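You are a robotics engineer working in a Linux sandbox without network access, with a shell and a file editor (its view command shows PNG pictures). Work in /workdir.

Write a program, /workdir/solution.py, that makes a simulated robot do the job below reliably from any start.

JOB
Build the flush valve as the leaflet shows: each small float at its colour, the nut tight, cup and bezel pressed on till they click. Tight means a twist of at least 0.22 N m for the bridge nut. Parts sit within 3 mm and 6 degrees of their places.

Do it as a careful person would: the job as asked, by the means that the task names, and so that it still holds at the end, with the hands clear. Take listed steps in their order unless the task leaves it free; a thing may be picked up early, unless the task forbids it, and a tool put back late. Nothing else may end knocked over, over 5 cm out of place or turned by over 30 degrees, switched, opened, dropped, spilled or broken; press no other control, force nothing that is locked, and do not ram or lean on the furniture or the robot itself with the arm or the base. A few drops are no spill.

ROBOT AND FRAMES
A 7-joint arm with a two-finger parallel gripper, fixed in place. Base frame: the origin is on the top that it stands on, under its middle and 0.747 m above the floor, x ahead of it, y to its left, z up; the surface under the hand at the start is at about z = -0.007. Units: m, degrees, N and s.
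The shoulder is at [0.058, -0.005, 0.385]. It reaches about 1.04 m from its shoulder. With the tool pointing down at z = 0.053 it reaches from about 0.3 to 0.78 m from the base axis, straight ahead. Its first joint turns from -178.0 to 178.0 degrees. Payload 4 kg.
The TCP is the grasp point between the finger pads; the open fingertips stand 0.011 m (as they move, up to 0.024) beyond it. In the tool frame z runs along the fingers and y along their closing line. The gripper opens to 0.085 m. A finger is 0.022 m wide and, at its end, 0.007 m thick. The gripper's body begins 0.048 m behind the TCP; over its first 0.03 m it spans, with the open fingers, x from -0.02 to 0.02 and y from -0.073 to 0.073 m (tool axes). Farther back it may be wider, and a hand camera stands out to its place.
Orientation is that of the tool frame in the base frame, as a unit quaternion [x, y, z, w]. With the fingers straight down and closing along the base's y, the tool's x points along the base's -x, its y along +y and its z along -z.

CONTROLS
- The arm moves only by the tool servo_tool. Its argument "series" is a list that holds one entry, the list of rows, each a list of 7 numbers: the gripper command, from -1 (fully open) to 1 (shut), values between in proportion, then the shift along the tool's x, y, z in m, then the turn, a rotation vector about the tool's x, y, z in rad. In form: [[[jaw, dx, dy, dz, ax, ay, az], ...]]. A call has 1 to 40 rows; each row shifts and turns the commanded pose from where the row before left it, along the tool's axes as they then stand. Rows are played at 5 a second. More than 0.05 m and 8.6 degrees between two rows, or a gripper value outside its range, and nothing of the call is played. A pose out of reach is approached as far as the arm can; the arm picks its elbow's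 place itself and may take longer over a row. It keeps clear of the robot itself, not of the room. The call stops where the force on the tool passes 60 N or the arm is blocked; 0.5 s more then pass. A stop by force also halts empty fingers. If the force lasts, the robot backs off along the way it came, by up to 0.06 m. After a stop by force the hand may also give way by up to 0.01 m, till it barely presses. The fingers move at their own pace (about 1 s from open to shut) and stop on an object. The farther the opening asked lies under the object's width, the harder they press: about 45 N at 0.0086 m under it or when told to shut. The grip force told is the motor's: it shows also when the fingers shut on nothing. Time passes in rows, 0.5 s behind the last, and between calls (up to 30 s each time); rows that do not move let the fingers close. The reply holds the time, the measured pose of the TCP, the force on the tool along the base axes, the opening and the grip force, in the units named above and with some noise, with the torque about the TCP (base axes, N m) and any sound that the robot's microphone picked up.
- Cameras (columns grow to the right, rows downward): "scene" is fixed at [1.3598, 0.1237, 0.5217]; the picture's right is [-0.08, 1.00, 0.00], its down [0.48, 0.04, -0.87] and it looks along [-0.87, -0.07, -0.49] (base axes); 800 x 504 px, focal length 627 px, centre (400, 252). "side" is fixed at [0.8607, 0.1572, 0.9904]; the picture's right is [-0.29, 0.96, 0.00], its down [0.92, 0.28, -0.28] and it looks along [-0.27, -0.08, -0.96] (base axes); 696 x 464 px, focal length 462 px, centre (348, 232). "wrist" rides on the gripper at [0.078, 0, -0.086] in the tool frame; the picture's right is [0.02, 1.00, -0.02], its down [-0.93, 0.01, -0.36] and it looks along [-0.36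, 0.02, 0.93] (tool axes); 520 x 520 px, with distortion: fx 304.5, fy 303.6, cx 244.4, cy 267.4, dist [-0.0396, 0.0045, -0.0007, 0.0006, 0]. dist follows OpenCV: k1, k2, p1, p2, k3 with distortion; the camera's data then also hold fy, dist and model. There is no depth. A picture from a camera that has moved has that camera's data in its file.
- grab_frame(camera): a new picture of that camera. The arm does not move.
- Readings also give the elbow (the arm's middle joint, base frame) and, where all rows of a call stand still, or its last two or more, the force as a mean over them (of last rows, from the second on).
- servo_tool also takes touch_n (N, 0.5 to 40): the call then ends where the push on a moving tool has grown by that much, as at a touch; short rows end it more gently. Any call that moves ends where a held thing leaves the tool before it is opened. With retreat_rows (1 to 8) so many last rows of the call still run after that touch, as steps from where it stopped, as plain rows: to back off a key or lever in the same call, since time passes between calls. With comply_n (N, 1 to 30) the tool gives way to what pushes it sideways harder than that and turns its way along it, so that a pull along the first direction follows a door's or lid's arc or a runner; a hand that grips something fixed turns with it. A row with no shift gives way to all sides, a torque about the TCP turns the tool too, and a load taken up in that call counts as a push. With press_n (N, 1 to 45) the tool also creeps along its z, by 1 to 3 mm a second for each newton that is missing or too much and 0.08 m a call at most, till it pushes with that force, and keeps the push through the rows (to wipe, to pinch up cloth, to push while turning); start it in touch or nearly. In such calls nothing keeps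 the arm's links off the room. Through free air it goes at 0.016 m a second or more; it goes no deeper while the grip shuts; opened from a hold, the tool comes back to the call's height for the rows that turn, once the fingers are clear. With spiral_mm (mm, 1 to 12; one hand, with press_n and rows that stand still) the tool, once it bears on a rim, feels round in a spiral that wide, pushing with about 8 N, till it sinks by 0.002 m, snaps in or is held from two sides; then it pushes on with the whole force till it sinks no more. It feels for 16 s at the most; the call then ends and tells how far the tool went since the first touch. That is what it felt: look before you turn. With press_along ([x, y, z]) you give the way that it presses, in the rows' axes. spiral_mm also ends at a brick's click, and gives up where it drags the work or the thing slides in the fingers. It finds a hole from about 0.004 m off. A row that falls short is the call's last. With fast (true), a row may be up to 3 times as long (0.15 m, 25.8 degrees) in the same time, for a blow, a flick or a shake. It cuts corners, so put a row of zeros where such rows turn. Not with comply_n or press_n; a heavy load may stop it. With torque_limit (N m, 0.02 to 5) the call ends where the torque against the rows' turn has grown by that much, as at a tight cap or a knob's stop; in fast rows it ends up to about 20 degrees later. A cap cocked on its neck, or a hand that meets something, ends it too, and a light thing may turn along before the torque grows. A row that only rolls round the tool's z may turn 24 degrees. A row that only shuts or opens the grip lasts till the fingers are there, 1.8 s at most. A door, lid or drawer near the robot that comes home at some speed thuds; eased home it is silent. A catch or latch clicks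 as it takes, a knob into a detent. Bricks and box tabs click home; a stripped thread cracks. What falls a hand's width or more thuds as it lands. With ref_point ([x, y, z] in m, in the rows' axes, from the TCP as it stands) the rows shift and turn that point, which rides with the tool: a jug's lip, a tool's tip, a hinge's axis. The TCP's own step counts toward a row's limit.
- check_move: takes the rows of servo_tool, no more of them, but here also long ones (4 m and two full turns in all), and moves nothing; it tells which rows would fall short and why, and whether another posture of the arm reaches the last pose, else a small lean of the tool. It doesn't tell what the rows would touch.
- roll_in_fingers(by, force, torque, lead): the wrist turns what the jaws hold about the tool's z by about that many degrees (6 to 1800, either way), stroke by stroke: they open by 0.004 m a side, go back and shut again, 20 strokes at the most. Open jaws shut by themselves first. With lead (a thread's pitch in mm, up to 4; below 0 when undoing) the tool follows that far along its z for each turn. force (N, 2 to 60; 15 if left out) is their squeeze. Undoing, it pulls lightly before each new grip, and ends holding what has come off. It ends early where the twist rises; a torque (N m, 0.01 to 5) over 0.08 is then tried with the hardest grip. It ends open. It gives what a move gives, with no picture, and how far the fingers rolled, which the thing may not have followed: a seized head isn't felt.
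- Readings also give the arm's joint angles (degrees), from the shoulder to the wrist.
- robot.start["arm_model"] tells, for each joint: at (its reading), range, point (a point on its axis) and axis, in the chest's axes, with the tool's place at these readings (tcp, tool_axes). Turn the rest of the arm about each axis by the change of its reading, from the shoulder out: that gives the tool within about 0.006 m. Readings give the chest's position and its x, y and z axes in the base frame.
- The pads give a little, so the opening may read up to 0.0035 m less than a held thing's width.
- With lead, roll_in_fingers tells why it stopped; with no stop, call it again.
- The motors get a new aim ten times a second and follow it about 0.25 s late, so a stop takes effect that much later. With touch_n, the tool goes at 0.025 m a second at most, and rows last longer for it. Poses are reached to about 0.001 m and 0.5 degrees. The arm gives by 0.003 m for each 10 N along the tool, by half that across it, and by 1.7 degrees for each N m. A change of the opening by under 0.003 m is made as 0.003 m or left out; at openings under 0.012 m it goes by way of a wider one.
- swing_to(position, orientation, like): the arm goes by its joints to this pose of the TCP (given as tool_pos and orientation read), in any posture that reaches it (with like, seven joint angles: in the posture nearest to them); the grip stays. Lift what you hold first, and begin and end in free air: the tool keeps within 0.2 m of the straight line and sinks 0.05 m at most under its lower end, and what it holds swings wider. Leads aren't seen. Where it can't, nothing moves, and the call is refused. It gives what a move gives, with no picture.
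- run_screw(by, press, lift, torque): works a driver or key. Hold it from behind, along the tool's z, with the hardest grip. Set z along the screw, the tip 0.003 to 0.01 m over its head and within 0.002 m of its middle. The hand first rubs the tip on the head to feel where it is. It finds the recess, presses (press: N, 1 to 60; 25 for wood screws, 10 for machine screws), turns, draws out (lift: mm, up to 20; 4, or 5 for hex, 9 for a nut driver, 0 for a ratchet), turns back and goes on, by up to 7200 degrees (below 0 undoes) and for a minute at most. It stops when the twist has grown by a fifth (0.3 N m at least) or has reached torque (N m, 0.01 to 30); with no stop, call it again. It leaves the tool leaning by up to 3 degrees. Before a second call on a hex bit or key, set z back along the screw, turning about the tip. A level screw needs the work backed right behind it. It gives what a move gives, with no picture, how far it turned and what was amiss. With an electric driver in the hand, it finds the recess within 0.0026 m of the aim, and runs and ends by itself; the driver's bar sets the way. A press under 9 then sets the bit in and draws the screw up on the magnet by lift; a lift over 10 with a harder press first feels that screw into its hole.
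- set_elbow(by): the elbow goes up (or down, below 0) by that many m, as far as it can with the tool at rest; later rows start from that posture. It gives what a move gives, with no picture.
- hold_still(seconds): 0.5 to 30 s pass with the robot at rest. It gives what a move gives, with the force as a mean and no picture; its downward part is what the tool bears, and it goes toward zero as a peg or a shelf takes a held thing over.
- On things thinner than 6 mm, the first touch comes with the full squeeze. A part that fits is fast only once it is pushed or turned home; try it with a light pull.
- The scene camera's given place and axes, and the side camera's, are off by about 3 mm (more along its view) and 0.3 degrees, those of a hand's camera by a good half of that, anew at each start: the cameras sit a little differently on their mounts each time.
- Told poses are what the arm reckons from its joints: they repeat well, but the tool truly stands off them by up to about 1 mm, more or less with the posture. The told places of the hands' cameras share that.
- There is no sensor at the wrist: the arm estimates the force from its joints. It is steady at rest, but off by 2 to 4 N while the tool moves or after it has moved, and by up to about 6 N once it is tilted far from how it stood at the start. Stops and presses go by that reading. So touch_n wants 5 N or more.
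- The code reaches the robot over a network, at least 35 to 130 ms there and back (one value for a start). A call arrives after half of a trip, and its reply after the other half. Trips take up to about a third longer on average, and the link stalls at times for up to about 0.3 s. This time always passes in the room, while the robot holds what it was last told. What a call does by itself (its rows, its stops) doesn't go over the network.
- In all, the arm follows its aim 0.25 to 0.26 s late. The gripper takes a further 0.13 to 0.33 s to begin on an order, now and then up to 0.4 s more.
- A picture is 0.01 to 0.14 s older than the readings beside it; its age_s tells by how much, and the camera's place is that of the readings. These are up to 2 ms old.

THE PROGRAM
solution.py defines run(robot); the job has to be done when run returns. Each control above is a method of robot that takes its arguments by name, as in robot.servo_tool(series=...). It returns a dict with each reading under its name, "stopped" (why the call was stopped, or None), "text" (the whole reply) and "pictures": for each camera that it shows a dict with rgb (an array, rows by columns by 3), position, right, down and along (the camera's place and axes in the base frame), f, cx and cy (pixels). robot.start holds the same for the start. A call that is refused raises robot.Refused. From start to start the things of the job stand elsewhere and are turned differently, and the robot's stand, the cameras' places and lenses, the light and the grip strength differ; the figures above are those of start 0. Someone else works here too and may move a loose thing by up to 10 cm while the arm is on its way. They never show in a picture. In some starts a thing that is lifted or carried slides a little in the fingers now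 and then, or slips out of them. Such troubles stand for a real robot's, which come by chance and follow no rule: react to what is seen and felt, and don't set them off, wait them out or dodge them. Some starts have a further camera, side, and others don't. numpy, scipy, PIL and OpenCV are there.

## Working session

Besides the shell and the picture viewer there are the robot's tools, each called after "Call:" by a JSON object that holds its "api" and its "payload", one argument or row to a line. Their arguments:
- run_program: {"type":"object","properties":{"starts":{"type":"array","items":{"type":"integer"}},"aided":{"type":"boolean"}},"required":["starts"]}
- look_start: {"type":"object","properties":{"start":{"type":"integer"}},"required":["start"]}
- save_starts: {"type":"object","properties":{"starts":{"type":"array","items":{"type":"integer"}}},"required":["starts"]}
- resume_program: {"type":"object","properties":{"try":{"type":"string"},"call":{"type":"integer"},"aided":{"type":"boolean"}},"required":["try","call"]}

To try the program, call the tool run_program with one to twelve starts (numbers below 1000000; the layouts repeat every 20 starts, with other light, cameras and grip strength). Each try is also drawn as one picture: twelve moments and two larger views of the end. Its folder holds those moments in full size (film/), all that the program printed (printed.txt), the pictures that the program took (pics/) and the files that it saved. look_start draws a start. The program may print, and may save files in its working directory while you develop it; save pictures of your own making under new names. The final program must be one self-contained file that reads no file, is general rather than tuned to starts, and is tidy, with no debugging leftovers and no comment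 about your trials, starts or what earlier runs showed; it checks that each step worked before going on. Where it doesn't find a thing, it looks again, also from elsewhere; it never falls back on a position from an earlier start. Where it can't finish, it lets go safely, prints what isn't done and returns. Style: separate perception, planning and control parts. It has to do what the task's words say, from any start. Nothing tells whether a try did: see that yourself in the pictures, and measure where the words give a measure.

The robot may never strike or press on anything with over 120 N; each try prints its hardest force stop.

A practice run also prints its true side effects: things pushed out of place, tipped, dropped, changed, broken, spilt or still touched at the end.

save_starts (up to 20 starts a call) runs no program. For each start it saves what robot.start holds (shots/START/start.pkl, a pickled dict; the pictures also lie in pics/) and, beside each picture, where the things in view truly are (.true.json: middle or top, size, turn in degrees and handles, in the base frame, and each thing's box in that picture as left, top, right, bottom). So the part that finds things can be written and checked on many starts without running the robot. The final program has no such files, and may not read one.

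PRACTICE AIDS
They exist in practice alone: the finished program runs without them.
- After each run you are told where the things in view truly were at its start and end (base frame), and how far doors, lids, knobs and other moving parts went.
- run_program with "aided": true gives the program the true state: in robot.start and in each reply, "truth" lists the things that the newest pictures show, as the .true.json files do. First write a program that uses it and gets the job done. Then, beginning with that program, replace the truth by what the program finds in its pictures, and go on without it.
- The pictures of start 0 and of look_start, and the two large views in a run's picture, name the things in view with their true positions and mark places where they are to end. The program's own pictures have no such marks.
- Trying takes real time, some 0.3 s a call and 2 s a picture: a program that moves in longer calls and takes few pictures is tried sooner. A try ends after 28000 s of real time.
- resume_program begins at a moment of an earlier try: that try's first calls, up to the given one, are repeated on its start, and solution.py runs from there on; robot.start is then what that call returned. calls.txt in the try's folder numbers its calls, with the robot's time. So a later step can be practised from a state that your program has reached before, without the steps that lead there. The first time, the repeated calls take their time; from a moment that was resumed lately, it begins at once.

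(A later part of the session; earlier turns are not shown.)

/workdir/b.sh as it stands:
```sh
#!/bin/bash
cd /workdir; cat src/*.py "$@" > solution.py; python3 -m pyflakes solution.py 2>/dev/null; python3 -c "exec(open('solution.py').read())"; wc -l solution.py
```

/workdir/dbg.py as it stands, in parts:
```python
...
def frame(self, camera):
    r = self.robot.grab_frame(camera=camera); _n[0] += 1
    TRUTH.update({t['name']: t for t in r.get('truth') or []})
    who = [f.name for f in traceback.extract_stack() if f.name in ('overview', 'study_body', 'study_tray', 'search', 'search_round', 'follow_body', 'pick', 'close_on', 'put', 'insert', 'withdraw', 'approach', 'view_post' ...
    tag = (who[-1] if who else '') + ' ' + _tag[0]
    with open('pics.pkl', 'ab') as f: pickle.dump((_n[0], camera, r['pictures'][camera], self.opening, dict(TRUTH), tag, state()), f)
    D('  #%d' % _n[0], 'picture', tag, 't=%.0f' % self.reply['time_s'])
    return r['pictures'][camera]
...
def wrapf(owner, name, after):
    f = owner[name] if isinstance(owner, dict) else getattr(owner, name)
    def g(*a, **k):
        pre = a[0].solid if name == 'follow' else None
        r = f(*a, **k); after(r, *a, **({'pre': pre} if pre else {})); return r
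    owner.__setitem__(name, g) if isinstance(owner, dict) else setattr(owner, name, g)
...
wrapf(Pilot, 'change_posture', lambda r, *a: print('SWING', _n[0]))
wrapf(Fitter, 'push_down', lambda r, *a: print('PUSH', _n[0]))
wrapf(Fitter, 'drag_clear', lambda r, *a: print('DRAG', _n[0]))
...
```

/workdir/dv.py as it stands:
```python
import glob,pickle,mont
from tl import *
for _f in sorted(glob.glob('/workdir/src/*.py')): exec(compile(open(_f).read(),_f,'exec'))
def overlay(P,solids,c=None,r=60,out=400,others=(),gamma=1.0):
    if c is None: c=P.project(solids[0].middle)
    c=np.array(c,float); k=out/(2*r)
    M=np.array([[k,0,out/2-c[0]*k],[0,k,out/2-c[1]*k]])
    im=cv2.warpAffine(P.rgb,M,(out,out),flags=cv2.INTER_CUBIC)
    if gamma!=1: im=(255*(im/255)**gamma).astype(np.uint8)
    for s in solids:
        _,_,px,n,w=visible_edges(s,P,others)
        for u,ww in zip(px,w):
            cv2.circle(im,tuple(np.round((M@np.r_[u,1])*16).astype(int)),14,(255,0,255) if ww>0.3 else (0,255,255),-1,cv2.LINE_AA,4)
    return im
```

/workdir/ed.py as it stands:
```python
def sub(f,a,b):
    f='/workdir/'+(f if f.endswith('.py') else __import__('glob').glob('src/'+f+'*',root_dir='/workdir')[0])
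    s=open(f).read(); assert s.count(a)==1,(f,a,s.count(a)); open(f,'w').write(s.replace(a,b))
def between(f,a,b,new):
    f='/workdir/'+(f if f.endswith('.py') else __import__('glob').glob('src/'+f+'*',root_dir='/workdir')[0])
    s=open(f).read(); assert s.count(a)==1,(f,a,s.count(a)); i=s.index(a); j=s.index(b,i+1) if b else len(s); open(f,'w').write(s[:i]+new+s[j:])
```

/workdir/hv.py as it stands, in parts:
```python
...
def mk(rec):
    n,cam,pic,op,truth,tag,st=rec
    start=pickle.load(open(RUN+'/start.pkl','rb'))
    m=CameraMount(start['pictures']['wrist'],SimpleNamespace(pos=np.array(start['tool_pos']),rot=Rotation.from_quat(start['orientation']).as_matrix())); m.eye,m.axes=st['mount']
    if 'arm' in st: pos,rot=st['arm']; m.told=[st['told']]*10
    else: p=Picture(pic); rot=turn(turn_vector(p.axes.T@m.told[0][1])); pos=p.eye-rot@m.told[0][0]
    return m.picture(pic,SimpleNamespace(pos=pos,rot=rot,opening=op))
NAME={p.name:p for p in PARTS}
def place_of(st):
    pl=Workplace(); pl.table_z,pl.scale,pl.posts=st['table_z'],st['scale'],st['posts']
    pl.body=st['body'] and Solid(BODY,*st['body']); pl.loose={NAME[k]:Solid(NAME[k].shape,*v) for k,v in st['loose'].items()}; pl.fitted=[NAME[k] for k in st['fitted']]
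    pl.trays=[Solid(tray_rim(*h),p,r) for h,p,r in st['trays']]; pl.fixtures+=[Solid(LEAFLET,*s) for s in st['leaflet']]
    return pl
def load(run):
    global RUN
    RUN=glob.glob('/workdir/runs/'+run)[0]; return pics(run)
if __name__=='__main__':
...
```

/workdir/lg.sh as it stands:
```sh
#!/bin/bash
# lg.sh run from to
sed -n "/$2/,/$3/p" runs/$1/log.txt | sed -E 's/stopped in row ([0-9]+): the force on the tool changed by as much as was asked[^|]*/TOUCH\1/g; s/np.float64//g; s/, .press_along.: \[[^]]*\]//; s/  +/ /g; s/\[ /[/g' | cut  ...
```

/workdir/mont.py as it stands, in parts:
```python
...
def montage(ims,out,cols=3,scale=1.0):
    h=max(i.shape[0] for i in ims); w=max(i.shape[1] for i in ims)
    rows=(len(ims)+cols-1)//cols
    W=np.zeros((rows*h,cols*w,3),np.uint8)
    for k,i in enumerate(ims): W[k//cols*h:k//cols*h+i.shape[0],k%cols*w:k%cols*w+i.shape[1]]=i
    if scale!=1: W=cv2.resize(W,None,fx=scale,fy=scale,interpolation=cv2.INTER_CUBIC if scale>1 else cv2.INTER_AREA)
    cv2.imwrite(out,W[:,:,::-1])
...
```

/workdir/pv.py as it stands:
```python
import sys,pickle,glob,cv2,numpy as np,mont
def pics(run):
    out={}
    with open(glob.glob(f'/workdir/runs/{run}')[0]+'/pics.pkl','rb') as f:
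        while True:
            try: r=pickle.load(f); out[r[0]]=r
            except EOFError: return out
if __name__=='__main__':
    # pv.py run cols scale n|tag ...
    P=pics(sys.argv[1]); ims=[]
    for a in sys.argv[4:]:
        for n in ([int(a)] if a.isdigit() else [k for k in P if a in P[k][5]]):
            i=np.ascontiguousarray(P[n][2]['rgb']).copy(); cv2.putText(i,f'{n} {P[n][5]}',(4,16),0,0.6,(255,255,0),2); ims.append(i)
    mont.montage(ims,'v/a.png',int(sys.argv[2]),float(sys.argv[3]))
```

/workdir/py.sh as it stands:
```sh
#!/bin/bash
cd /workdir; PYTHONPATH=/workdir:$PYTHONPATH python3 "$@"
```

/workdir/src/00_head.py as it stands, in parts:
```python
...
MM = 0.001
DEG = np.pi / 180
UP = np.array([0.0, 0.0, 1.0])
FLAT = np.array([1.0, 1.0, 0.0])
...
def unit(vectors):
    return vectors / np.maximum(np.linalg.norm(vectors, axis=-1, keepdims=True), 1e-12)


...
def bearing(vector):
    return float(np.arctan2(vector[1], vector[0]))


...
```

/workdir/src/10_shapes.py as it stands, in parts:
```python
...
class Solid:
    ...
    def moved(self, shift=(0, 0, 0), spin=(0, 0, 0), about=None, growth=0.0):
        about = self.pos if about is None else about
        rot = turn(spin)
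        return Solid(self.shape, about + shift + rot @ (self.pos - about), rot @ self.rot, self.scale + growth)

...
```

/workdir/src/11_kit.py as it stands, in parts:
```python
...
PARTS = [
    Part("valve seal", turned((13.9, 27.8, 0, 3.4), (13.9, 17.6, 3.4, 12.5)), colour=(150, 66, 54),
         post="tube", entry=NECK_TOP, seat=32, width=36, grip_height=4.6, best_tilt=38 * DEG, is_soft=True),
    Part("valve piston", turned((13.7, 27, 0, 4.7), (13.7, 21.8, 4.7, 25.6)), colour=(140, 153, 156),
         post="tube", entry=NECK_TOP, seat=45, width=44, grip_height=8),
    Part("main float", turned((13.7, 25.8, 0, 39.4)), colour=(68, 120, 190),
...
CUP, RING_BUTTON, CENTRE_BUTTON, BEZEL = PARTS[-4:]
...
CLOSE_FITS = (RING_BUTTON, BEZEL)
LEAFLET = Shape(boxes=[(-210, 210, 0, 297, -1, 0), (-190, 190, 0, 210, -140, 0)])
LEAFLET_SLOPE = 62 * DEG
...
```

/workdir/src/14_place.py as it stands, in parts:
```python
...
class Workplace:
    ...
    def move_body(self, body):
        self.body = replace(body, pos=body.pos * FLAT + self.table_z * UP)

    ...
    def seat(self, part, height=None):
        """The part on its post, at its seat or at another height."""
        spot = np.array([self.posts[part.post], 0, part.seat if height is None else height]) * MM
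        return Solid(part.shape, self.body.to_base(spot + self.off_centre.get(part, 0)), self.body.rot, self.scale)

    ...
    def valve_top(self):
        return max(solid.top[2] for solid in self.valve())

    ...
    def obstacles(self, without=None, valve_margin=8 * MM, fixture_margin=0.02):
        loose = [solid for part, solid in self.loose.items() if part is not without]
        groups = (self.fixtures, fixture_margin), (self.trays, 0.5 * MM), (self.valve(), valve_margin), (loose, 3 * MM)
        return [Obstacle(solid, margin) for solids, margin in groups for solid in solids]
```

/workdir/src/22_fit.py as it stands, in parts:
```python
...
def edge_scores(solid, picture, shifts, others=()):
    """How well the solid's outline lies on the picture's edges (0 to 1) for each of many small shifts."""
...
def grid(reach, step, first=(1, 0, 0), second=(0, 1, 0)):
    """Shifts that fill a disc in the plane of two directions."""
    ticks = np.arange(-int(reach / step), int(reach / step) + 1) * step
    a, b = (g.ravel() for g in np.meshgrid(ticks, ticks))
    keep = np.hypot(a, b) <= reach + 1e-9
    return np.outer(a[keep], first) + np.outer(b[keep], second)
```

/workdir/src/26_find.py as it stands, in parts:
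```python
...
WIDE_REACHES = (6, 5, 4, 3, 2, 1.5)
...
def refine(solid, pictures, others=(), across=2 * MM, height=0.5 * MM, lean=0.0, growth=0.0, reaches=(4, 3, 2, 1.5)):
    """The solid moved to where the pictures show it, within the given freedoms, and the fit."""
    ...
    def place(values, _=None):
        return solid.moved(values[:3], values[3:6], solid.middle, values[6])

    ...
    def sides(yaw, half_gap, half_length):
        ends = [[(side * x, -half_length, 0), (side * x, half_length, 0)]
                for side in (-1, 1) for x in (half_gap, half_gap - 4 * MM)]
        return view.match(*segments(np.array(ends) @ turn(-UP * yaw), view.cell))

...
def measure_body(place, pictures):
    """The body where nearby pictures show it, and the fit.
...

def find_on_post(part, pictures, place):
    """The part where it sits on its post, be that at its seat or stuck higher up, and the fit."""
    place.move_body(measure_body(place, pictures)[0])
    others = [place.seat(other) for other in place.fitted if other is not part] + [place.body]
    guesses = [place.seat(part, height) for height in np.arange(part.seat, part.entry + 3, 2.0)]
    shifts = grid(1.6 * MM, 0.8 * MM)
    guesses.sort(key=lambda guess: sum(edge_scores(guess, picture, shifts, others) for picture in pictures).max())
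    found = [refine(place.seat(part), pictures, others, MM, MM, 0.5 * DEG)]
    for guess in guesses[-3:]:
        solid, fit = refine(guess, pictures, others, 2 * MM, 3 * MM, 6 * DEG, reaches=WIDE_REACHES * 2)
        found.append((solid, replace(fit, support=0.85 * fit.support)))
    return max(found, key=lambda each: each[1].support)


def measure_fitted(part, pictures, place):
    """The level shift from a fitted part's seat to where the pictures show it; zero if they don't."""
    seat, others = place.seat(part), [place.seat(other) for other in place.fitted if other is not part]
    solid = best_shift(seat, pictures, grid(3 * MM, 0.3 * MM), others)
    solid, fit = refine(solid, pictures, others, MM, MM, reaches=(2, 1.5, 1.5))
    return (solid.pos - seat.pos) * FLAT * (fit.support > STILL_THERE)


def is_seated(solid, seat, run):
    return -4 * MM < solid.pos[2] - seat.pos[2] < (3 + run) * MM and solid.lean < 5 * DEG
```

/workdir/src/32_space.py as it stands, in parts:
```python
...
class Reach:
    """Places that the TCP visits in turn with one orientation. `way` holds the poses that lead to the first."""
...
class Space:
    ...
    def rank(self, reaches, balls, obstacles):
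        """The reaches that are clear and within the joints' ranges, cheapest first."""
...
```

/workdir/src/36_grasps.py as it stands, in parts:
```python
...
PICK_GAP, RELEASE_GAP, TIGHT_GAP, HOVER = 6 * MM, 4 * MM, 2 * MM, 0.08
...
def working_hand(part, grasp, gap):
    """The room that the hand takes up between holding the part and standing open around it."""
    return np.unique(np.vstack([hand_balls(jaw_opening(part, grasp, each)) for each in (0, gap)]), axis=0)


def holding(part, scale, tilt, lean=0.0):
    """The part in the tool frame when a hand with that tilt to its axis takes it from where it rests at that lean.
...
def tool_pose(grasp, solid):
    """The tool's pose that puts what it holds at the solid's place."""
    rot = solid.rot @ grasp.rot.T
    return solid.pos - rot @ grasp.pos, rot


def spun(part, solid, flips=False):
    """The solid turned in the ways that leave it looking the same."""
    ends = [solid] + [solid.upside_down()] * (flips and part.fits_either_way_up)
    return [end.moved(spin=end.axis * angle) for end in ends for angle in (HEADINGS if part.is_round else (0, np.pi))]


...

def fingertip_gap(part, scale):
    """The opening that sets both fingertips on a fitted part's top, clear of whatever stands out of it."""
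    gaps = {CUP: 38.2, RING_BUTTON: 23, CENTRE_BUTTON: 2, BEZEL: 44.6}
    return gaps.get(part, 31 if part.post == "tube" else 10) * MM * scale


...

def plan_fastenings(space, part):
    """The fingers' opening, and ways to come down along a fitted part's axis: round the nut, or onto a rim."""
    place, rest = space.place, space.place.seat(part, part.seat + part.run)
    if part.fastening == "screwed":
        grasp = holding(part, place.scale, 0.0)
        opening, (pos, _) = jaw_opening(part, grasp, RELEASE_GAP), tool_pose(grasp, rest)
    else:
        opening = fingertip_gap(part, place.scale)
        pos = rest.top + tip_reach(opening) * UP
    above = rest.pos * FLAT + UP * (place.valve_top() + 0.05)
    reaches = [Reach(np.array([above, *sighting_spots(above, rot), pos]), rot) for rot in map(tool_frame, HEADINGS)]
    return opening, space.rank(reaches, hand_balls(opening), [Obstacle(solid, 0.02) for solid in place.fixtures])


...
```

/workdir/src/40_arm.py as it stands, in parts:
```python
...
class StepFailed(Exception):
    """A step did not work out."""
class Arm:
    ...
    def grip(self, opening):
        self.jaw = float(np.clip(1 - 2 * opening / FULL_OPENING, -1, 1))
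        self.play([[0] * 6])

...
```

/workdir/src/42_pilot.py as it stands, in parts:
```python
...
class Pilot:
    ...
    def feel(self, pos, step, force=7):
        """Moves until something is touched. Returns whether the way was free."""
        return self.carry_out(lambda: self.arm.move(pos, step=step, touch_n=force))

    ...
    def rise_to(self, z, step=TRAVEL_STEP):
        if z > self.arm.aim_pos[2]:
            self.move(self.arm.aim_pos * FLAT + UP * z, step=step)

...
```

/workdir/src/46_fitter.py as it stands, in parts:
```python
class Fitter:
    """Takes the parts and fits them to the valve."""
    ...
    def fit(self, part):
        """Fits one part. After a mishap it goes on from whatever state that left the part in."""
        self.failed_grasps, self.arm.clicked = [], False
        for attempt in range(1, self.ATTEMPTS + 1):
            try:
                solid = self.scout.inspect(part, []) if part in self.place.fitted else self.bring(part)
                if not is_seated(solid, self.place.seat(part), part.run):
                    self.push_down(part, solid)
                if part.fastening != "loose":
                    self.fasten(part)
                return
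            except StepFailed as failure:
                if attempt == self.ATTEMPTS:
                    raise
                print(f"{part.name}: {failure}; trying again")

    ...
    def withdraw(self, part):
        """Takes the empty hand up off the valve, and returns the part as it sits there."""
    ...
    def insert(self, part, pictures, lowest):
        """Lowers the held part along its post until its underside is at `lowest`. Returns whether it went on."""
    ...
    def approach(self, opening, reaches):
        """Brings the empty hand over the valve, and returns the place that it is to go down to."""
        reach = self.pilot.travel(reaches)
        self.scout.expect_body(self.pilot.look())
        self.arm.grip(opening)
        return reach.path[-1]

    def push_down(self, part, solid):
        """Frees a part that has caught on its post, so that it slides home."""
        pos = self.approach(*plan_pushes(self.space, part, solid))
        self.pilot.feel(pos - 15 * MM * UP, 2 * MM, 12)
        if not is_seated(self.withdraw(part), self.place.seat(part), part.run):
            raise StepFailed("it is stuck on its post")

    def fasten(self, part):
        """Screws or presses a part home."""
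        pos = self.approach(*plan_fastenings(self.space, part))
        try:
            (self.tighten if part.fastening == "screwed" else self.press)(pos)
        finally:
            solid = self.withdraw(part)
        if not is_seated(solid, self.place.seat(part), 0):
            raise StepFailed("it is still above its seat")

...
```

```bash
cd /workdir && cat > /tmp/e.py <<'EOF'
import sys; sys.path.insert(0,'/workdir')
from ed import *
between('26','def find_on_post','def measure_fitted','''def find_on_post(part, pictures, place):
    """The part where it sits on its post, be that at its seat or stuck and cocked higher up, and the fit."""
    def score(guess):
        return sum(edge_scores(guess, picture, grid(1.6 * MM, 0.8 * MM), others) for picture in pictures).max()

    place.move_body(measure_body(place, pictures)[0])
    others = [place.seat(other) for other in place.fitted if other is not part] + [place.body]
    level = sorted((place.seat(part, height) for height in np.arange(part.seat, part.entry + 3, 2.0)), key=score)[-3:]
    cocked = [guess.moved(spin=spin, about=guess.middle) for guess in level for spin in grid(18 * DEG, 8 * DEG)]
    found = [refine(place.seat(part), pictures, others, MM, MM, 0.5 * DEG)]
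    for guess in level + sorted(cocked, key=score)[-2:]:
        solid, fit = refine(guess, pictures, others, 2 * MM, 3 * MM, 6 * DEG, reaches=WIDE_REACHES * 2)
        found.append((solid, replace(fit, support=0.85 * fit.support)))
    return max(found, key=lambda each: each[1].support)


''')
EOF
python3 /tmp/e.py && ./b.sh && cat > op.py <<'EOF'
from hv import *
import time
for run in sys.argv[2:]:
    R=load(run); ks=[k for k in R if R[k][5].split(' ')[0] in ('withdraw','view_post') and sys.argv[1] in R[k][5]][:28]
    for a,b in zip(ks[::2],ks[1::2]):
        name=R[a][5].split(' ',1)[1]; part=NAME[name]; pl=place_of(R[b][6]); t=R[b][4].get(name); t0=time.process_time()
        s,f=find_on_post(part,[mk(R[a]),mk(R[b])],pl)
        print(run,a,R[a][5],'z %.1f lean %.0f dir %.0f sup %.2f'%((s.pos-pl.seat(part).pos)[2]/MM,s.lean/DEG,bearing(s.axis)/DEG,f.support),is_seated(s,pl.seat(part),part.run),t and (((t['centre']-s.middle)/MM).round(1),t['tilt']),'%.1fs'%(time.process_time()-t0))
EOF
./py.sh op.py seal 050_start320 046_start324 046_start323 045_start208 039_start67
```

```text
2302 solution.py
050_start320 79 withdraw valve seal z 85.4 lean 5 dir 46 sup 0.72 False (array([ 0.3,  0.1, -0.2]), 6) 2.0s
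050_start320 83 view_post valve seal z 85.2 lean 5 dir 42 sup 0.69 False (array([ 0.3,  0.1, -0.1]), 6) 2.0s
050_start320 93 withdraw valve seal z 83.2 lean 18 dir 58 sup 0.64 False (array([-0.4, -1.8, -0.8]), 19) 2.0s
050_start320 97 view_post valve seal z 83.7 lean 19 dir 63 sup 0.63 False (array([-0.6, -1.8, -1.2]), 19) 2.1s
050_start320 157 view_post valve seal z 83.5 lean 19 dir 62 sup 0.64 False (array([-0.6, -1.7, -1.1]), 19) 2.0s
050_start320 161 view_post valve seal z 83.4 lean 19 dir 63 sup 0.59 False (array([-0.7, -1.7, -0.9]), 19) 2.0s
050_start320 171 withdraw valve seal z 82.9 lean 17 dir 58 sup 0.67 False (array([-0.4, -0.9, -0.6]), 18) 1.9s
050_start320 175 view_post valve seal z 83.2 lean 18 dir 60 sup 0.66 False (array([-0.5, -1. , -0.8]), 18) 1.9s
050_start320 231 view_post valve seal z 83.1 lean 17 dir 62 sup 0.67 False (array([-0.4, -0.9, -0.7]), 18) 1.9s
050_start320 235 view_post valve seal z 83.0 lean 17 dir 60 sup 0.66 False (array([-0.5, -0.8, -0.6]), 18) 2.1s
050_start320 245 withdraw valve seal z 83.0 lean 18 dir 61 sup 0.71 False (array([ 0. , -1. , -1.6]), 19) 2.1s
050_start320 249 view_post valve seal z 83.1 lean 19 dir 64 sup 0.65 False (array([-0.2, -1. , -1.7]), 19) 2.1s
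050_start320 309 view_post valve seal z 82.7 lean 19 dir 63 sup 0.67 False (array([-0.2, -1.1, -1.3]), 19) 2.0s
050_start320 313 view_post valve seal z 82.6 lean 18 dir 63 sup 0.67 False (array([-0.1, -1. , -1.1]), 19) 2.0s
046_start324 98 withdraw valve seal z 80.4 lean 15 dir 26 sup 0.69 False (array([-0.9, -0.4, -0.9]), 17) 2.1s
046_start324 102 view_post valve seal z 80.9 lean 16 dir 24 sup 0.64 False (array([-1.1, -0.4, -1.3]), 17) 2.2s
046_start324 112 withdraw valve seal z 78.8 lean 14 dir 22 sup 0.66 False (array([-0.2,  0.2, -1.3]), 17) 2.0s
046_start324 116 view_post valve seal z 78.9 lean 15 dir 23 sup 0.65 False (array([-0.5, -0.1, -1.4]), 17) 2.1s
046_start324 120 view_post valve seal z 78.6 lean 15 dir 24 sup 0.67 False (array([-0.5, -0.1, -1.1]), 17) 2.1s
046_start324 124 view_post valve seal z 78.7 lean 14 dir 23 sup 0.67 False (array([-0.6, -0.1, -1.2]), 17) 2.1s
046_start324 134 withdraw valve seal z 78.5 lean 13 dir 15 sup 0.68 False (array([-0.2,  0.4, -1. ]), 15) 2.1s
046_start324 138 view_post valve seal z 78.8 lean 14 dir 14 sup 0.64 False (array([-0.7,  0.1, -1.3]), 15) 2.1s
046_start324 142 view_post valve seal z 78.9 lean 12 dir 13 sup 0.65 False (array([-0.7,  0.1, -1.5]), 15) 2.1s
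046_start324 146 view_post valve seal z 78.9 lean 13 dir 14 sup 0.65 False (array([-0.6,  0.1, -1.4]), 15) 2.1s
046_start324 156 withdraw valve seal z 77.9 lean 12 dir 4 sup 0.63 False (array([-0.1,  0.8, -0.4]), 14) 2.1s
046_start324 160 view_post valve seal z 78.5 lean 12 dir 5 sup 0.64 False (array([-0.6,  0.6, -1.1]), 14) 2.1s
046_start324 164 view_post valve seal z 78.4 lean 12 dir 6 sup 0.67 False (array([-0.8,  0.4, -1. ]), 14) 2.1s
046_start324 168 view_post valve seal z 78.2 lean 13 dir 6 sup 0.61 False (array([-0.5,  0.4, -0.8]), 14) 2.1s
046_start323 55 withdraw valve seal z 82.2 lean 0 dir -109 sup 0.53 False (array([-0.2, -0.5,  0.2]), 16) 2.1s
046_start323 59 view_post valve seal z 83.8 lean 16 dir -90 sup 0.51 False (array([ 0.3,  0.9, -1.3]), 16) 2.1s
046_start323 70 withdraw valve seal z 82.1 lean 11 dir -145 sup 0.74 False (array([ 0.3,  0.5, -0.6]), 13) 2.1s
046_start323 74 view_post valve seal z 81.8 lean 11 dir -150 sup 0.63 False (array([ 1.2, -0.1, -0.4]), 13) 2.1s
046_start323 78 view_post valve seal z 83.7 lean 9 dir -116 sup 0.56 False (array([ 0.7,  0.3, -2.3]), 13) 2.1s
046_start323 82 view_post valve seal z 83.8 lean 10 dir -116 sup 0.55 False (array([ 0.8,  0.3, -2.4]), 13) 2.1s
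046_start323 93 withdraw valve seal z -0.5 lean 0 dir -156 sup 0.69 True (array([-1.1, -0.3,  0.9]), 0) 2.0s
045_start208 49 withdraw valve seal z 81.9 lean 15 dir 77 sup 0.67 False (array([-0.4, -1.2, -0.6]), 15) 2.0s
045_start208 53 view_post valve seal z 83.1 lean 13 dir 72 sup 0.66 False (array([-0. , -0.3, -1.8]), 15) 2.1s
045_start208 63 withdraw valve seal z -0.5 lean 0 dir -109 sup 0.79 True (array([-0.3, -0.2, -0.4]), 0) 2.0s
039_start67 53 withdraw valve seal z 77.0 lean 14 dir 159 sup 0.75 False (array([ 1.3,  0.3, -0.4]), 16) 2.0s
039_start67 57 view_post valve seal z 78.1 lean 15 dir 155 sup 0.62 False (array([ 1.1, -0.3, -1.4]), 16) 2.0s
039_start67 68 withdraw valve seal z -0.8 lean 0 dir -21 sup 0.70 True (array([ 0.5,  0.7, -0.7]), 0) 2.0s
```

```bash
cd /workdir && cat > /tmp/e.py <<'EOF'
import sys; sys.path.insert(0,'/workdir')
from ed import *
between('36','def fingertip_gap','def plan_fastenings','''def plan_straightenings(space, part, solid):
    """Ways to come down round a part that has caught on its post, best with the fingers at its high and low sides."""
    place, reaches = space.place, []
    seat = place.seat(part)
    for tilt in np.array([0, 20, 38]) * DEG:
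        grasp = holding(part, place.scale, tilt)
        for level in spun(part, seat.moved(UP * (solid.pos - seat.pos))):
            pos, rot = tool_pose(grasp, level)
            path = np.linspace(pos * FLAT + UP * (place.valve_top() + 0.05), pos, 6)
            reaches.append(Reach(path, rot, 3 * tilt - 8 * abs(rot[:, 1] @ unit(solid.axis * FLAT)), grasp))
    return space.rank(reaches, working_hand(part, grasp, RELEASE_GAP), place.obstacles(part, 0.0))


''')
sub('36','opening = fingertip_gap(part, place.scale)','opening = FINGERTIP_GAPS[part] * MM * place.scale')
sub('11','LEAFLET = Shape','''# The openings that set both fingertips on the rims of the parts that are pressed on.
FINGERTIP_GAPS = {CUP: 38.2, BEZEL: 44.6}
LEAFLET = Shape''')
between('46','    def push_down','    def fasten','''    def straighten(self, part, solid):
        """Frees a part that has caught on its post: the fingers centre it, ease it down and let it slide home."""
        reaches = plan_straightenings(self.space, part, solid)
        width = part.width * MM * self.place.scale
        pos = self.approach(width + 2 * RELEASE_GAP, reaches)
        self.pilot.feel(pos, 2 * MM)
        self.arm.grip(width - MM)
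        self.pilot.feel(pos - 6 * MM * UP, MM)
        self.arm.grip(width + 2 * RELEASE_GAP)
        if not is_seated(self.withdraw(part), self.place.seat(part), part.run):
            raise StepFailed("it is stuck on its post")

''')
sub('46','self.push_down(part, solid)','self.straighten(part, solid)')
sub('dbg.py',"wrapf(Fitter, 'push_down', lambda r, *a: print('PUSH', _n[0]))","wrapf(Fitter, 'straighten', lambda r, *a: print('STRAIGHTENED', _n[0]))")
EOF
cp -r src src_bak_050; python3 /tmp/e.py && cat > xs.py <<'EOF'
def before(f):
    Fitter.ATTEMPTS = 3
    f.pilot.rise_to(f.place.valve_top() + 0.05)
    return [PARTS[0]]
_run = run
def run(robot):
    try: _run(robot)
    except StepFailed as e: print('FAILED', e)
EOF
python3 rs.py 050_start320 99 0 xs.py
```

```text
2392 solution.py
```

Call:
{"api": "resume_program", "payload": {
  "try": "050_start320",
  "call": 99,
  "aided": true
}}

```text
start 320: the program ran to its end; ended at 396 s after 77 calls; force stops 0; side effects: none; picture: runs/051_start320/film.png
truly, at the start (base frame, m): flush valve body middle [0.599, 0.032, 0.074], turned -130.0 degrees; valve seal middle [0.857, -0.123, 0.003], turned 142.0 degrees; valve piston middle [0.277, 0.209, 0.009], turned -69.0 degrees; main float middle [0.789, -0.04, 0.016], turned 149.0 degrees; long float stop middle [0.426, 0.266, 0.019], turned 138.0 degrees; half flush float middle [0.659, -0.186, 0.01], turned -45.0 degrees; short float stop middle [0.721, -0.121, 0.006], turned 167.0 degrees; full flush float middle [0.736, -0.255, 0.01], turned 147.0 degrees; valve bridge middle [0.276, 0.108, 0.001], turned -37.0 degrees; ring button middle [0.413, 0.193, 0.009], turned 120.0 degrees; centre button middle [0.722, -0.16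, 0.013], turned -21.0 degrees; bridge nut middle [0.358, 0.118, 0.003], turned -59.0 degrees; button cup middle [0.789, -0.177, 0.011], turned 69.0 degrees; button bezel middle [0.339, 0.291, 0.004], turned -25.0 degrees; flush valve leaflet middle [0.408, -0.29, 0.125], turned 145.0 degrees; float tray middle [0.76, -0.167, -0.002], turned 142.0 degrees
truly, at the end (base frame, m): flush valve body middle [0.599, 0.032, 0.074], turned -130.0 degrees; valve seal middle [0.6, 0.032, 0.112], turned 62.0 degrees; valve piston middle [0.277, 0.209, 0.009], turned -69.0 degrees; main float middle [0.789, -0.04, 0.016], turned 149.0 degrees; long float stop middle [0.426, 0.266, 0.019], turned 138.0 degrees; half flush float middle [0.659, -0.186, 0.01], turned -45.0 degrees; short float stop middle [0.721, -0.121, 0.006], turned 167.0 degrees; full flush float middle [0.736, -0.255, 0.01], turned 147.0 degrees; valve bridge middle [0.276, 0.108, 0.001], turned -37.0 degrees; ring button middle [0.413, 0.193, 0.009], turned 120.0 degrees; centre button middle [0.722, -0.16, 0.013], turned -21.0 degrees; bridge nut middle [0.358, 0.118, 0.003], turned -59.0 degrees; button cup middle [0.789, -0.177, 0.011], turned 69.0 degrees; button bezel middle [0.339, 0.291, 0.004], turned -25.0 degrees; float tray middle [0.76, -0.167, -0.002], turned 142.0 degrees; button tray middle [0.349, 0.183, -0.002], turned 143.0 degrees
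valve seal: it is stuck on its post #25; trying again
valve seal: it is stuck on its post #50; trying again
FAILED it is stuck on its post #75
```

```bash
cd /workdir && ./lg.sh 051_start320 '#7 ' '#26 ' 170; python3 pv.py 051_start320 4 0.8 approach withdraw; python3 - <<'EOF'
import sys; sys.path.insert(0,'/workdir')
from pv import *
P=pics('051_start320'); ims=[]
for n in [k for k in P if k<27 and k>4]:
    i=np.ascontiguousarray(P[n][2]['rgb']); m=(i[...,0].astype(int)-i[...,1]>50)&(i[...,1]<90); ys,xs=np.nonzero(m); cx,cy=int(np.median(xs)),int(np.median(ys))
    c=cv2.getRectSubPix(i,(170,170),(cx,cy)); c=cv2.resize(c,(440,440),interpolation=cv2.INTER_CUBIC); cv2.putText(c,f'{n} {P[n][5]}',(4,16),0,0.6,(255,255,0),2); ims.append(c)
mont.montage(ims,'/workdir/v/a.png',4,0.9)
EOF
```

```text
 #7 servo p [601.7 17.1 222.1] e [0.1 -0.2 -0.4] F [-0.9 -0.1 -0.3] Mz 0.1 w 85.3/0 
travel n=77 cost 1.1 tilt 0 gap 0 q [-28. 57. -63. 80. -128. -73. 112.]
 #8 picture view_post valve seal t=257
body 4 [-0.1 -0.07 -0.38] [-0.13 -0.02 0.02 0.06] sup 0.63
on post valve seal [0.76 -0.19 83.6 ] lean 18.7 sup 0.61 TRUE d[1. -0.1 82.1] tilt 19
 #9 servo p [598.6 31.6 205. ] e [-0.4 -0.5 -0.5] F [0. -0.1 1.5] Mz 0.13 w 85.3/0 
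travel n=62 cost -6.1 tilt 0 gap 0 q [-27. 59. -63. 82. -127. -72. 113.]
 #10 picture approach valve seal t=263
body 1 [-0.03 0.07 -0.17] [0.02 -0.02 -0. 0. ] sup 0.62
 #11 servo p [598.8 31.8 205.1] e [-0.2 -0.3 -0.4] F [0. -0.2 2.3] Mz 0.11 w 42.8/0 
 #12 servo touch_n=7 p [599. 31.6 137.3] e [0. 0. 0.] F [-1.2 -0.2 3.2] Mz 0.15 w 42.8/0 
 #13 servo p [599.6 32.7 137.6] e [0.6 1.1 0.3] F [0.2 0.3 2.5] Mz -0.06 w 34.3/1 
 #14 servo touch_n=7 p [599.5 32.8 137.7] e [0. 0. 0.] F [-0.9 -1. 1.3] Mz -0.03 w 34.0/0 stopped in row 6: TOUCH; the commanded pose now lies on the row's line, as far a
 #15 servo p [599.3 31.6 137.3] e [-0.2 -1.2 -0.4] F [0.1 0.2 1.7] Mz 0.01 w 42.8/0 
 #16 servo p [599.4 31.6 205.8] e [-0.1 -1.2 0.3] F [-1.1 0.3 1. ] Mz -0.06 w 43.2/0 
 #17 servo p [599.3 31.6 205.5] e [-0.2 -1.2 -0. ] F [-1.1 0.4 1. ] Mz -0.06 w 85.3/0 
 #18 servo p [570.5 89.7 205.7] e [-1.1 -0.7 0.2] F [0. -0.2 -1.7] Mz 0.11 w 85.3/0 
 #19 picture withdraw valve seal t=282
 #20 servo p [536.1 17.2 205.5] e [-1.1 -1. -0. ] F [0. -2. 0.] Mz 0.02 w 85.3/0 
 #21 picture withdraw valve seal t=283
body 1 [-0.09 -0.07 -0.02] [0.08 -0.03 0.01 0. ] sup 0.70
body 2 [-0.07 -0.03 -0.02] [0.1 -0.02 0.02 -0.01] sup 0.68
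on post valve seal [0.45 -0.11 83.65] lean 17.8 sup 0.69 TRUE d[1.1 -0.1 82.1] tilt 18
 #22 servo p [528.2 97.9 191.4] e [-0.3 -0.7 0.2] F [-0.2 -0.5 -0.4] Mz 0.03 w 85.3/0 
travel n=94 cost 0.8 tilt 40 gap 0 q [9. 47. -40. 114. -96. -68. 32.]
 #23 picture view_post valve seal t=288
 #24 servo p [600.3 15.7 222.1] e [0. 0. 0.] F [-0.9 0.7 -0.3] Mz -0.05 w 85.3/0 
travel n=77 cost 1.0 tilt 0 gap 0 q [-28. 57. -63. 80. -128. -73. 112.]
 #25 picture view_post valve seal t=292
body 4 [0.03 0.11 -0.36] [-0.03 -0.02 0. 0.02] sup 0.67
on post valve seal [0.44 -0.21 83.64] lean 18.0 sup 0.67 TRUE d[1.1 -0.2 82.1] tilt 18
FAILED it is stuck on its post
 #26 servo p [529.1 99.1 191.3] e [0.5 0.4 0.1] F [-0.7 0.1 0.2] Mz -0.08 w 85.3/0 
```

View /workdir/v/a.png

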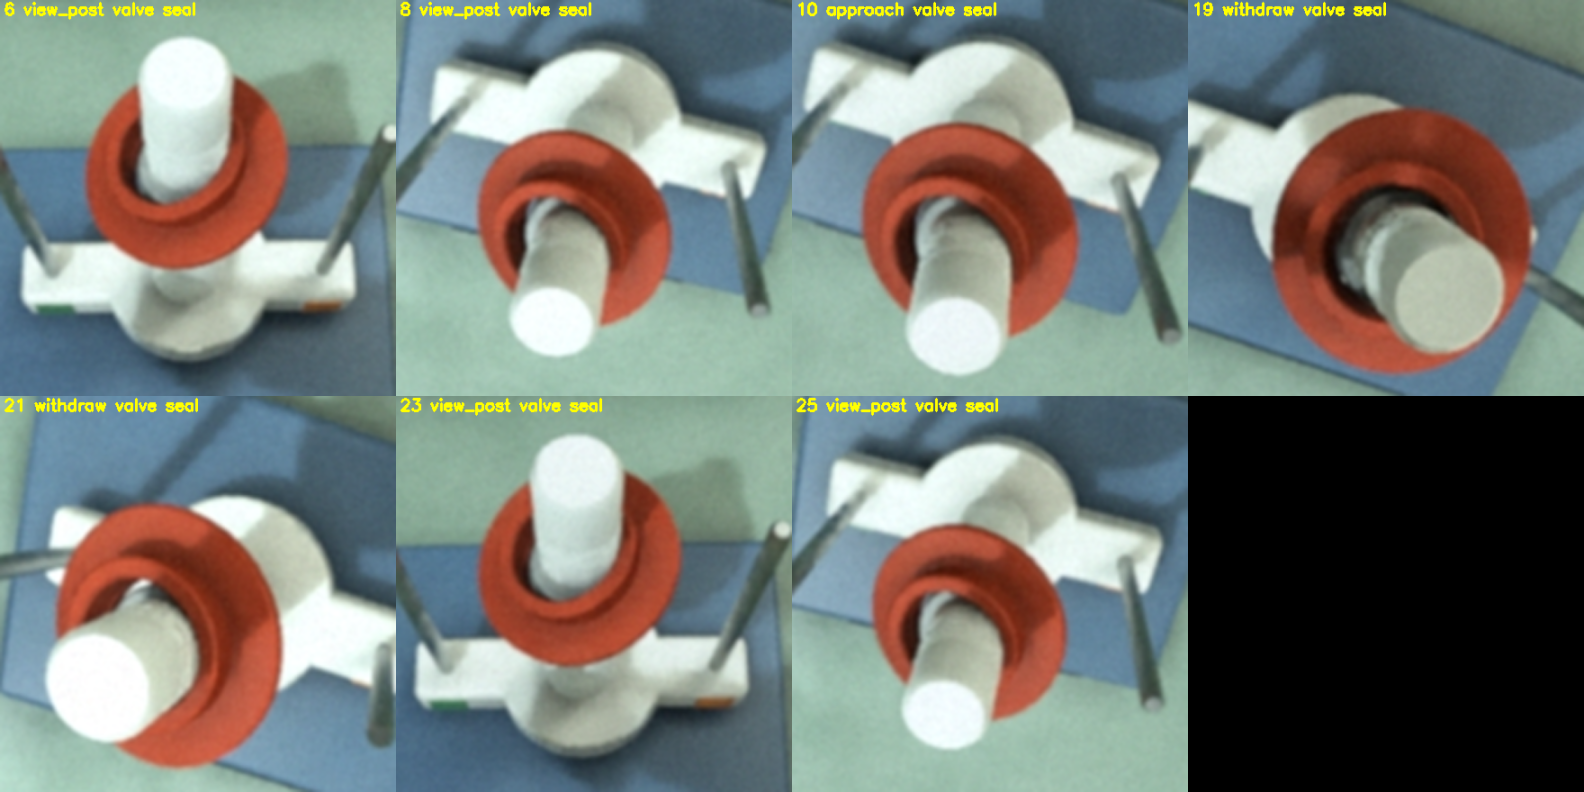

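```bash
cd /workdir && cat > /tmp/e.py <<'EOF'
import sys; sys.path.insert(0,'/workdir')
from ed import *
between('46','    def straighten','    def fasten','''    def straighten(self, part, solid):
        """Frees a part that has caught on its post: the fingers level it and loosely shift it to and fro."""
        pilot, arm, width = self.pilot, self.arm, part.width * MM * self.place.scale
        pilot.feel(self.approach(width + 2 * RELEASE_GAP, plan_straightenings(self.space, part, solid)), 2 * MM)
        arm.grip(width)
        middle = arm.aim_pos
        for side in (1, -1, 0):
            pilot.feel(middle + side * 3 * MM * arm.aim_rot[:, 1], 0.6 * MM)
        pilot.feel(middle - 6 * MM * UP, MM)
        arm.grip(width + 2 * RELEASE_GAP)
        if not is_seated(self.withdraw(part), self.place.seat(part), part.run):
            raise StepFailed("it is stuck on its post")

''')
EOF
python3 /tmp/e.py && cat >> xs.py <<'EOF'
def _tr(r, s, *a):
    s.arm.frame('wrist'); t = TRUTH['valve seal']; print(_n[0], r, ((s.arm.pos - s.place.body.pos) / MM).round(1), 'seal', ((np.array(t['centre']) - TRUTH['flush valve body']['centre']) / MM).round(), t['tilt'])
wrapf(Pilot, 'feel', _tr)
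EOF
python3 rs.py 050_start320 99 0 xs.py
```

```text
2396 solution.py
```

Call:
{"api": "resume_program", "payload": {
  "try": "050_start320",
  "call": 99,
  "aided": true
}}

```text
start 320: the program ran to its end; ended at 417 s after 101 calls; force stops 0; side effects: none; picture: runs/052_start320/film.png
truly, at the start (base frame, m): flush valve body middle [0.599, 0.032, 0.074], turned -130.0 degrees; valve seal middle [0.857, -0.123, 0.003], turned 142.0 degrees; valve piston middle [0.277, 0.209, 0.009], turned -69.0 degrees; main float middle [0.789, -0.04, 0.016], turned 149.0 degrees; long float stop middle [0.426, 0.266, 0.019], turned 138.0 degrees; half flush float middle [0.659, -0.186, 0.01], turned -45.0 degrees; short float stop middle [0.721, -0.121, 0.006], turned 167.0 degrees; full flush float middle [0.736, -0.255, 0.01], turned 147.0 degrees; valve bridge middle [0.276, 0.108, 0.001], turned -37.0 degrees; ring button middle [0.413, 0.193, 0.009], turned 120.0 degrees; centre button middle [0.722, -0.16, 0.013], turned -21.0 degrees; bridge nut middle [0.358, 0.118, 0.003], turned -59.0 degrees; button cup middle [0.789, -0.177, 0.011], turned 69.0 degrees; button bezel middle [0.339, 0.291, 0.004], turned -25.0 degrees; flush valve leaflet middle [0.408, -0.29, 0.125], turned 145.0 degrees; float tray middle [0.76, -0.167, -0.002], turned 142.0 degrees
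truly, at the end (base frame, m): flush valve body middle [0.599, 0.032, 0.074], turned -130.0 degrees; valve seal middle [0.6, 0.032, 0.112], turned 63.0 degrees; valve piston middle [0.277, 0.209, 0.009], turned -69.0 degrees; main float middle [0.789, -0.04, 0.016], turned 149.0 degrees; long float stop middle [0.426, 0.266, 0.019], turned 138.0 degrees; half flush float middle [0.659, -0.186, 0.01], turned -45.0 degrees; short float stop middle [0.721, -0.121, 0.006], turned 167.0 degrees; full flush float middle [0.736, -0.255, 0.01], turned 147.0 degrees; valve bridge middle [0.276, 0.108, 0.001], turned -37.0 degrees; ring button middle [0.413, 0.193, 0.009], turned 120.0 degrees; centre button middle [0.722, -0.16, 0.013], turned -21.0 degrees; bridge nut middle [0.358, 0.118, 0.003], turned -59.0 degrees; button cup middle [0.789, -0.177, 0.011], turned 69.0 degrees; button bezel middle [0.339, 0.291, 0.004], turned -25.0 degrees; float tray middle [0.76, -0.167, -0.002], turned 142.0 degrees; button tray middle [0.349, 0.183, -0.002], turned 143.0 degrees
13 True [  0.1  -0.6 144.3] seal [ 1.  1. 37.] 17
16 True [ -0.6  -1.2 145.5] seal [ 1.  0. 38.] 18
18 True [ -0.2  -0.7 145. ] seal [ 1.  0. 37.] 18
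20 True [ -0.1  -0.4 145. ] seal [ 1.  0. 37.] 18
22 False [ -0.1  -0.7 145.3] seal [ 1.  0. 37.] 18
valve seal: it is stuck on its post #33; trying again
46 True [  0.1  -0.5 144.6] seal [ 1.  0. 37.] 18
49 True [ -0.7  -1.9 145.5] seal [ 1.  0. 37.] 18
51 True [  0.3  -1.1 145.2] seal [ 1.  0. 37.] 18
53 True [  0.3  -1.1 145.2] seal [ 1.  0. 37.] 18
55 False [  0.2  -0.3 145.2] seal [ 1.  1. 37.] 18
valve seal: it is stuck on its post #66; trying again
79 True [  0.4   0.3 144.4] seal [ 1.  1. 37.] 18
82 True [ -0.2  -0.4 145. ] seal [ 1.  0. 38.] 18
84 True [ -0.1  -0.1 144.7] seal [ 1.  0. 37.] 18
86 True [  0.1   0.1 144.6] seal [ 1.  0. 37.] 18
88 False [ -0.1   0.3 144.8] seal [ 1.  0. 37.] 18
FAILED it is stuck on its post #99
```

```bash
cd /workdir && ./lg.sh 052_start320 '#9 ' '#26 ' 210 | grep -v picture; python3 pv.py 052_start320 3 1.0 13 16 22
```

```text
 #9 servo p [598.7 31.8 205.4] e [-0.1 -0.4 -0.1] F [-0.6 0.7 -0.9] Mz 0.08 w 85.3/0 
travel n=62 cost -6.0 tilt 0 gap 0 q [-25. 56. -57. 82. -132. -69. 116.]
body 1 [0.1 0.04 -0.11] [-0.05 -0.03 -0.01 -0. ] sup 0.64
 #11 servo p [598.7 31.8 205.4] e [-0.1 -0.4 -0.1] F [-0.6 0.7 -0.8] Mz 0.08 w 42.8/0 
 #12 servo touch_n=7 p [598.9 31.6 137.2] e [0. 0. 0.] F [-0.2 -1.2 2.4] Mz 0.12 w 42.8/1 
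 #14 servo p [599.5 32.6 137.7] e [0.6 1. 0.5] F [0.9 1. 3. ] Mz 0.02 w 35.4/0 
 #15 servo touch_n=7 p [598.2 31. 138.4] e [0. 0. 0.] F [1.1 2.5 3.4] Mz -0.04 w 35.4/1 
 #17 servo touch_n=7 p [598.6 31.5 137.9] e [0. 0. 0.] F [-2.9 -0.3 6.9] Mz -0.03 w 35.7/2 
 #19 servo touch_n=7 p [598.7 31.8 137.9] e [-0.2 0.2 0.7] F [-2.9 -1.6 7. ] Mz -0.01 w 35.7/3 
 #21 servo touch_n=7 p [598.7 31.5 138.2] e [0. 0. 0.] F [-1.7 1.5 3. ] Mz -0.06 w 35.4/1 stopped in row 6: TOUCH; the commanded pose now lies on the row's line, as far along as th 
 #23 servo p [599.7 32.4 137.1] e [0. 0. 0.] F [0.4 1.2 1. ] Mz -0.06 w 43.2/0 
 #24 servo p [600.3 32.4 206.1] e [0.6 0. 0.6] F [0.5 -1. -0.5] Mz -0.01 w 43.2/0 
 #25 servo p [600.4 32.5 206.3] e [0.7 0.1 0.8] F [0.4 -1. -0.5] Mz -0.02 w 85.3/0 
 #26 servo p [572.6 89.9 205.9] e [0.8 -0.1 0.4] F [0.3 -1.5 0.8] Mz -0.16 w 85.3/0 
```

View /workdir/v/a.png

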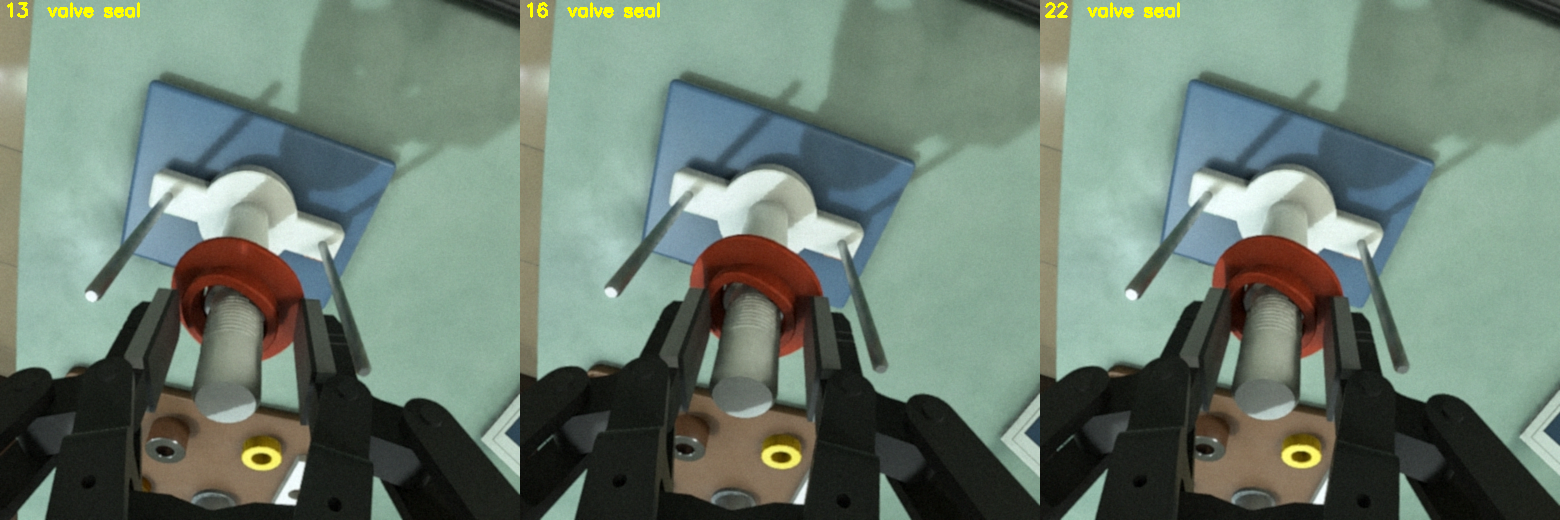

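```bash
cd /workdir && cat > /tmp/e.py <<'EOF'
import sys; sys.path.insert(0,'/workdir')
from ed import *
between('46','    def straighten','    def fasten','''    def straighten(self, part, solid):
        """Frees a part that has caught on its post: the fingers level it and loosely shift it to and fro."""
        pilot, arm, width = self.pilot, self.arm, part.width * MM * self.place.scale
        pos = self.approach(width + 2 * RELEASE_GAP, plan_straightenings(self.space, part, solid))
        for d, f in ((0, 7), (3, 12), (5, 16), (7, 20), (9, 25), (12, 30)):
            pilot.feel(pos - d * MM * UP, 2 * MM, f)
            pilot.rise_to(pos[2] + 4 * MM)
        if not is_seated(self.withdraw(part), self.place.seat(part), part.run):
            raise StepFailed("it is stuck on its post")

''')
EOF
python3 /tmp/e.py; sed -i 's/ATTEMPTS = 3/ATTEMPTS = 1/; s/t\[.tilt.\])/t["tilt"], s.arm.force)/' xs.py
python3 rs.py 050_start320 99 0 xs.py
```

```text
2393 solution.py
```

Call:
{"api": "resume_program", "payload": {
  "try": "050_start320",
  "call": 99,
  "aided": true
}}

```text
start 320: the program ran to its end; ended at 303 s after 42 calls; force stops 0; side effects: none; picture: runs/053_start320/film.png
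truly, at the start (base frame, m): flush valve body middle [0.599, 0.032, 0.074], turned -130.0 degrees; valve seal middle [0.857, -0.123, 0.003], turned 142.0 degrees; valve piston middle [0.277, 0.209, 0.009], turned -69.0 degrees; main float middle [0.789, -0.04, 0.016], turned 149.0 degrees; long float stop middle [0.426, 0.266, 0.019], turned 138.0 degrees; half flush float middle [0.659, -0.186, 0.01], turned -45.0 degrees; short float stop middle [0.721, -0.121, 0.006], turned 167.0 degrees; full flush float middle [0.736, -0.255, 0.01], turned 147.0 degrees; valve bridge middle [0.276, 0.108, 0.001], turned -37.0 degrees; ring button middle [0.413, 0.193, 0.009], turned 120.0 degrees; centre button middle [0.722, -0.16, 0.013], turned -21.0 degrees; bridge nut middle [0.358, 0.118, 0.003], turned -59.0 degrees; button cup middle [0.789, -0.177, 0.011], turned 69.0 degrees; button bezel middle [0.339, 0.291, 0.004], turned -25.0 degrees; flush valve leaflet middle [0.408, -0.29, 0.125], turned 145.0 degrees; float tray middle [0.76, -0.167, -0.002], turned 142.0 degrees
truly, at the end (base frame, m): flush valve body middle [0.599, 0.032, 0.074], turned -130.0 degrees; valve seal middle [0.599, 0.032, 0.114], turned 62.0 degrees; valve piston middle [0.277, 0.209, 0.009], turned -69.0 degrees; main float middle [0.789, -0.04, 0.016], turned 149.0 degrees; long float stop middle [0.426, 0.266, 0.019], turned 138.0 degrees; half flush float middle [0.659, -0.186, 0.01], turned -45.0 degrees; short float stop middle [0.721, -0.121, 0.006], turned 167.0 degrees; full flush float middle [0.736, -0.255, 0.01], turned 147.0 degrees; valve bridge middle [0.276, 0.108, 0.001], turned -37.0 degrees; ring button middle [0.413, 0.193, 0.009], turned 120.0 degrees; centre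 button middle [0.722, -0.16, 0.013], turned -21.0 degrees; bridge nut middle [0.358, 0.118, 0.003], turned -59.0 degrees; button cup middle [0.789, -0.177, 0.011], turned 69.0 degrees; button bezel middle [0.339, 0.291, 0.004], turned -25.0 degrees; float tray middle [0.76, -0.167, -0.002], turned 142.0 degrees; button tray middle [0.349, 0.183, -0.002], turned 143.0 degrees
13 False [ -0.2  -1.3 142.9] seal [ 1.  0. 38.] 18 [-0.9  0.7  2.3]
16 True [  0.   -1.3 141.4] seal [ 1.  0. 39.] 18 [-1.3 -2.3  6.1]
19 True [ -0.1   0.5 141.3] seal [ 1.  0. 40.] 16 [-2.5 -0.4  8.2]
22 True [  0.   -0.1 139.9] seal [ 1.  0. 40.] 13 [-5.  -1.4 10. ]
25 True [  0.3   0.2 139. ] seal [ 1.  0. 40.] 8 [-1.5 -1.6  9.2]
28 True [ -0.1   0.7 138. ] seal [ 0.  0. 39.] 4 [-5.6 -1.3 15.7]
FAILED it is stuck on its post #40
```

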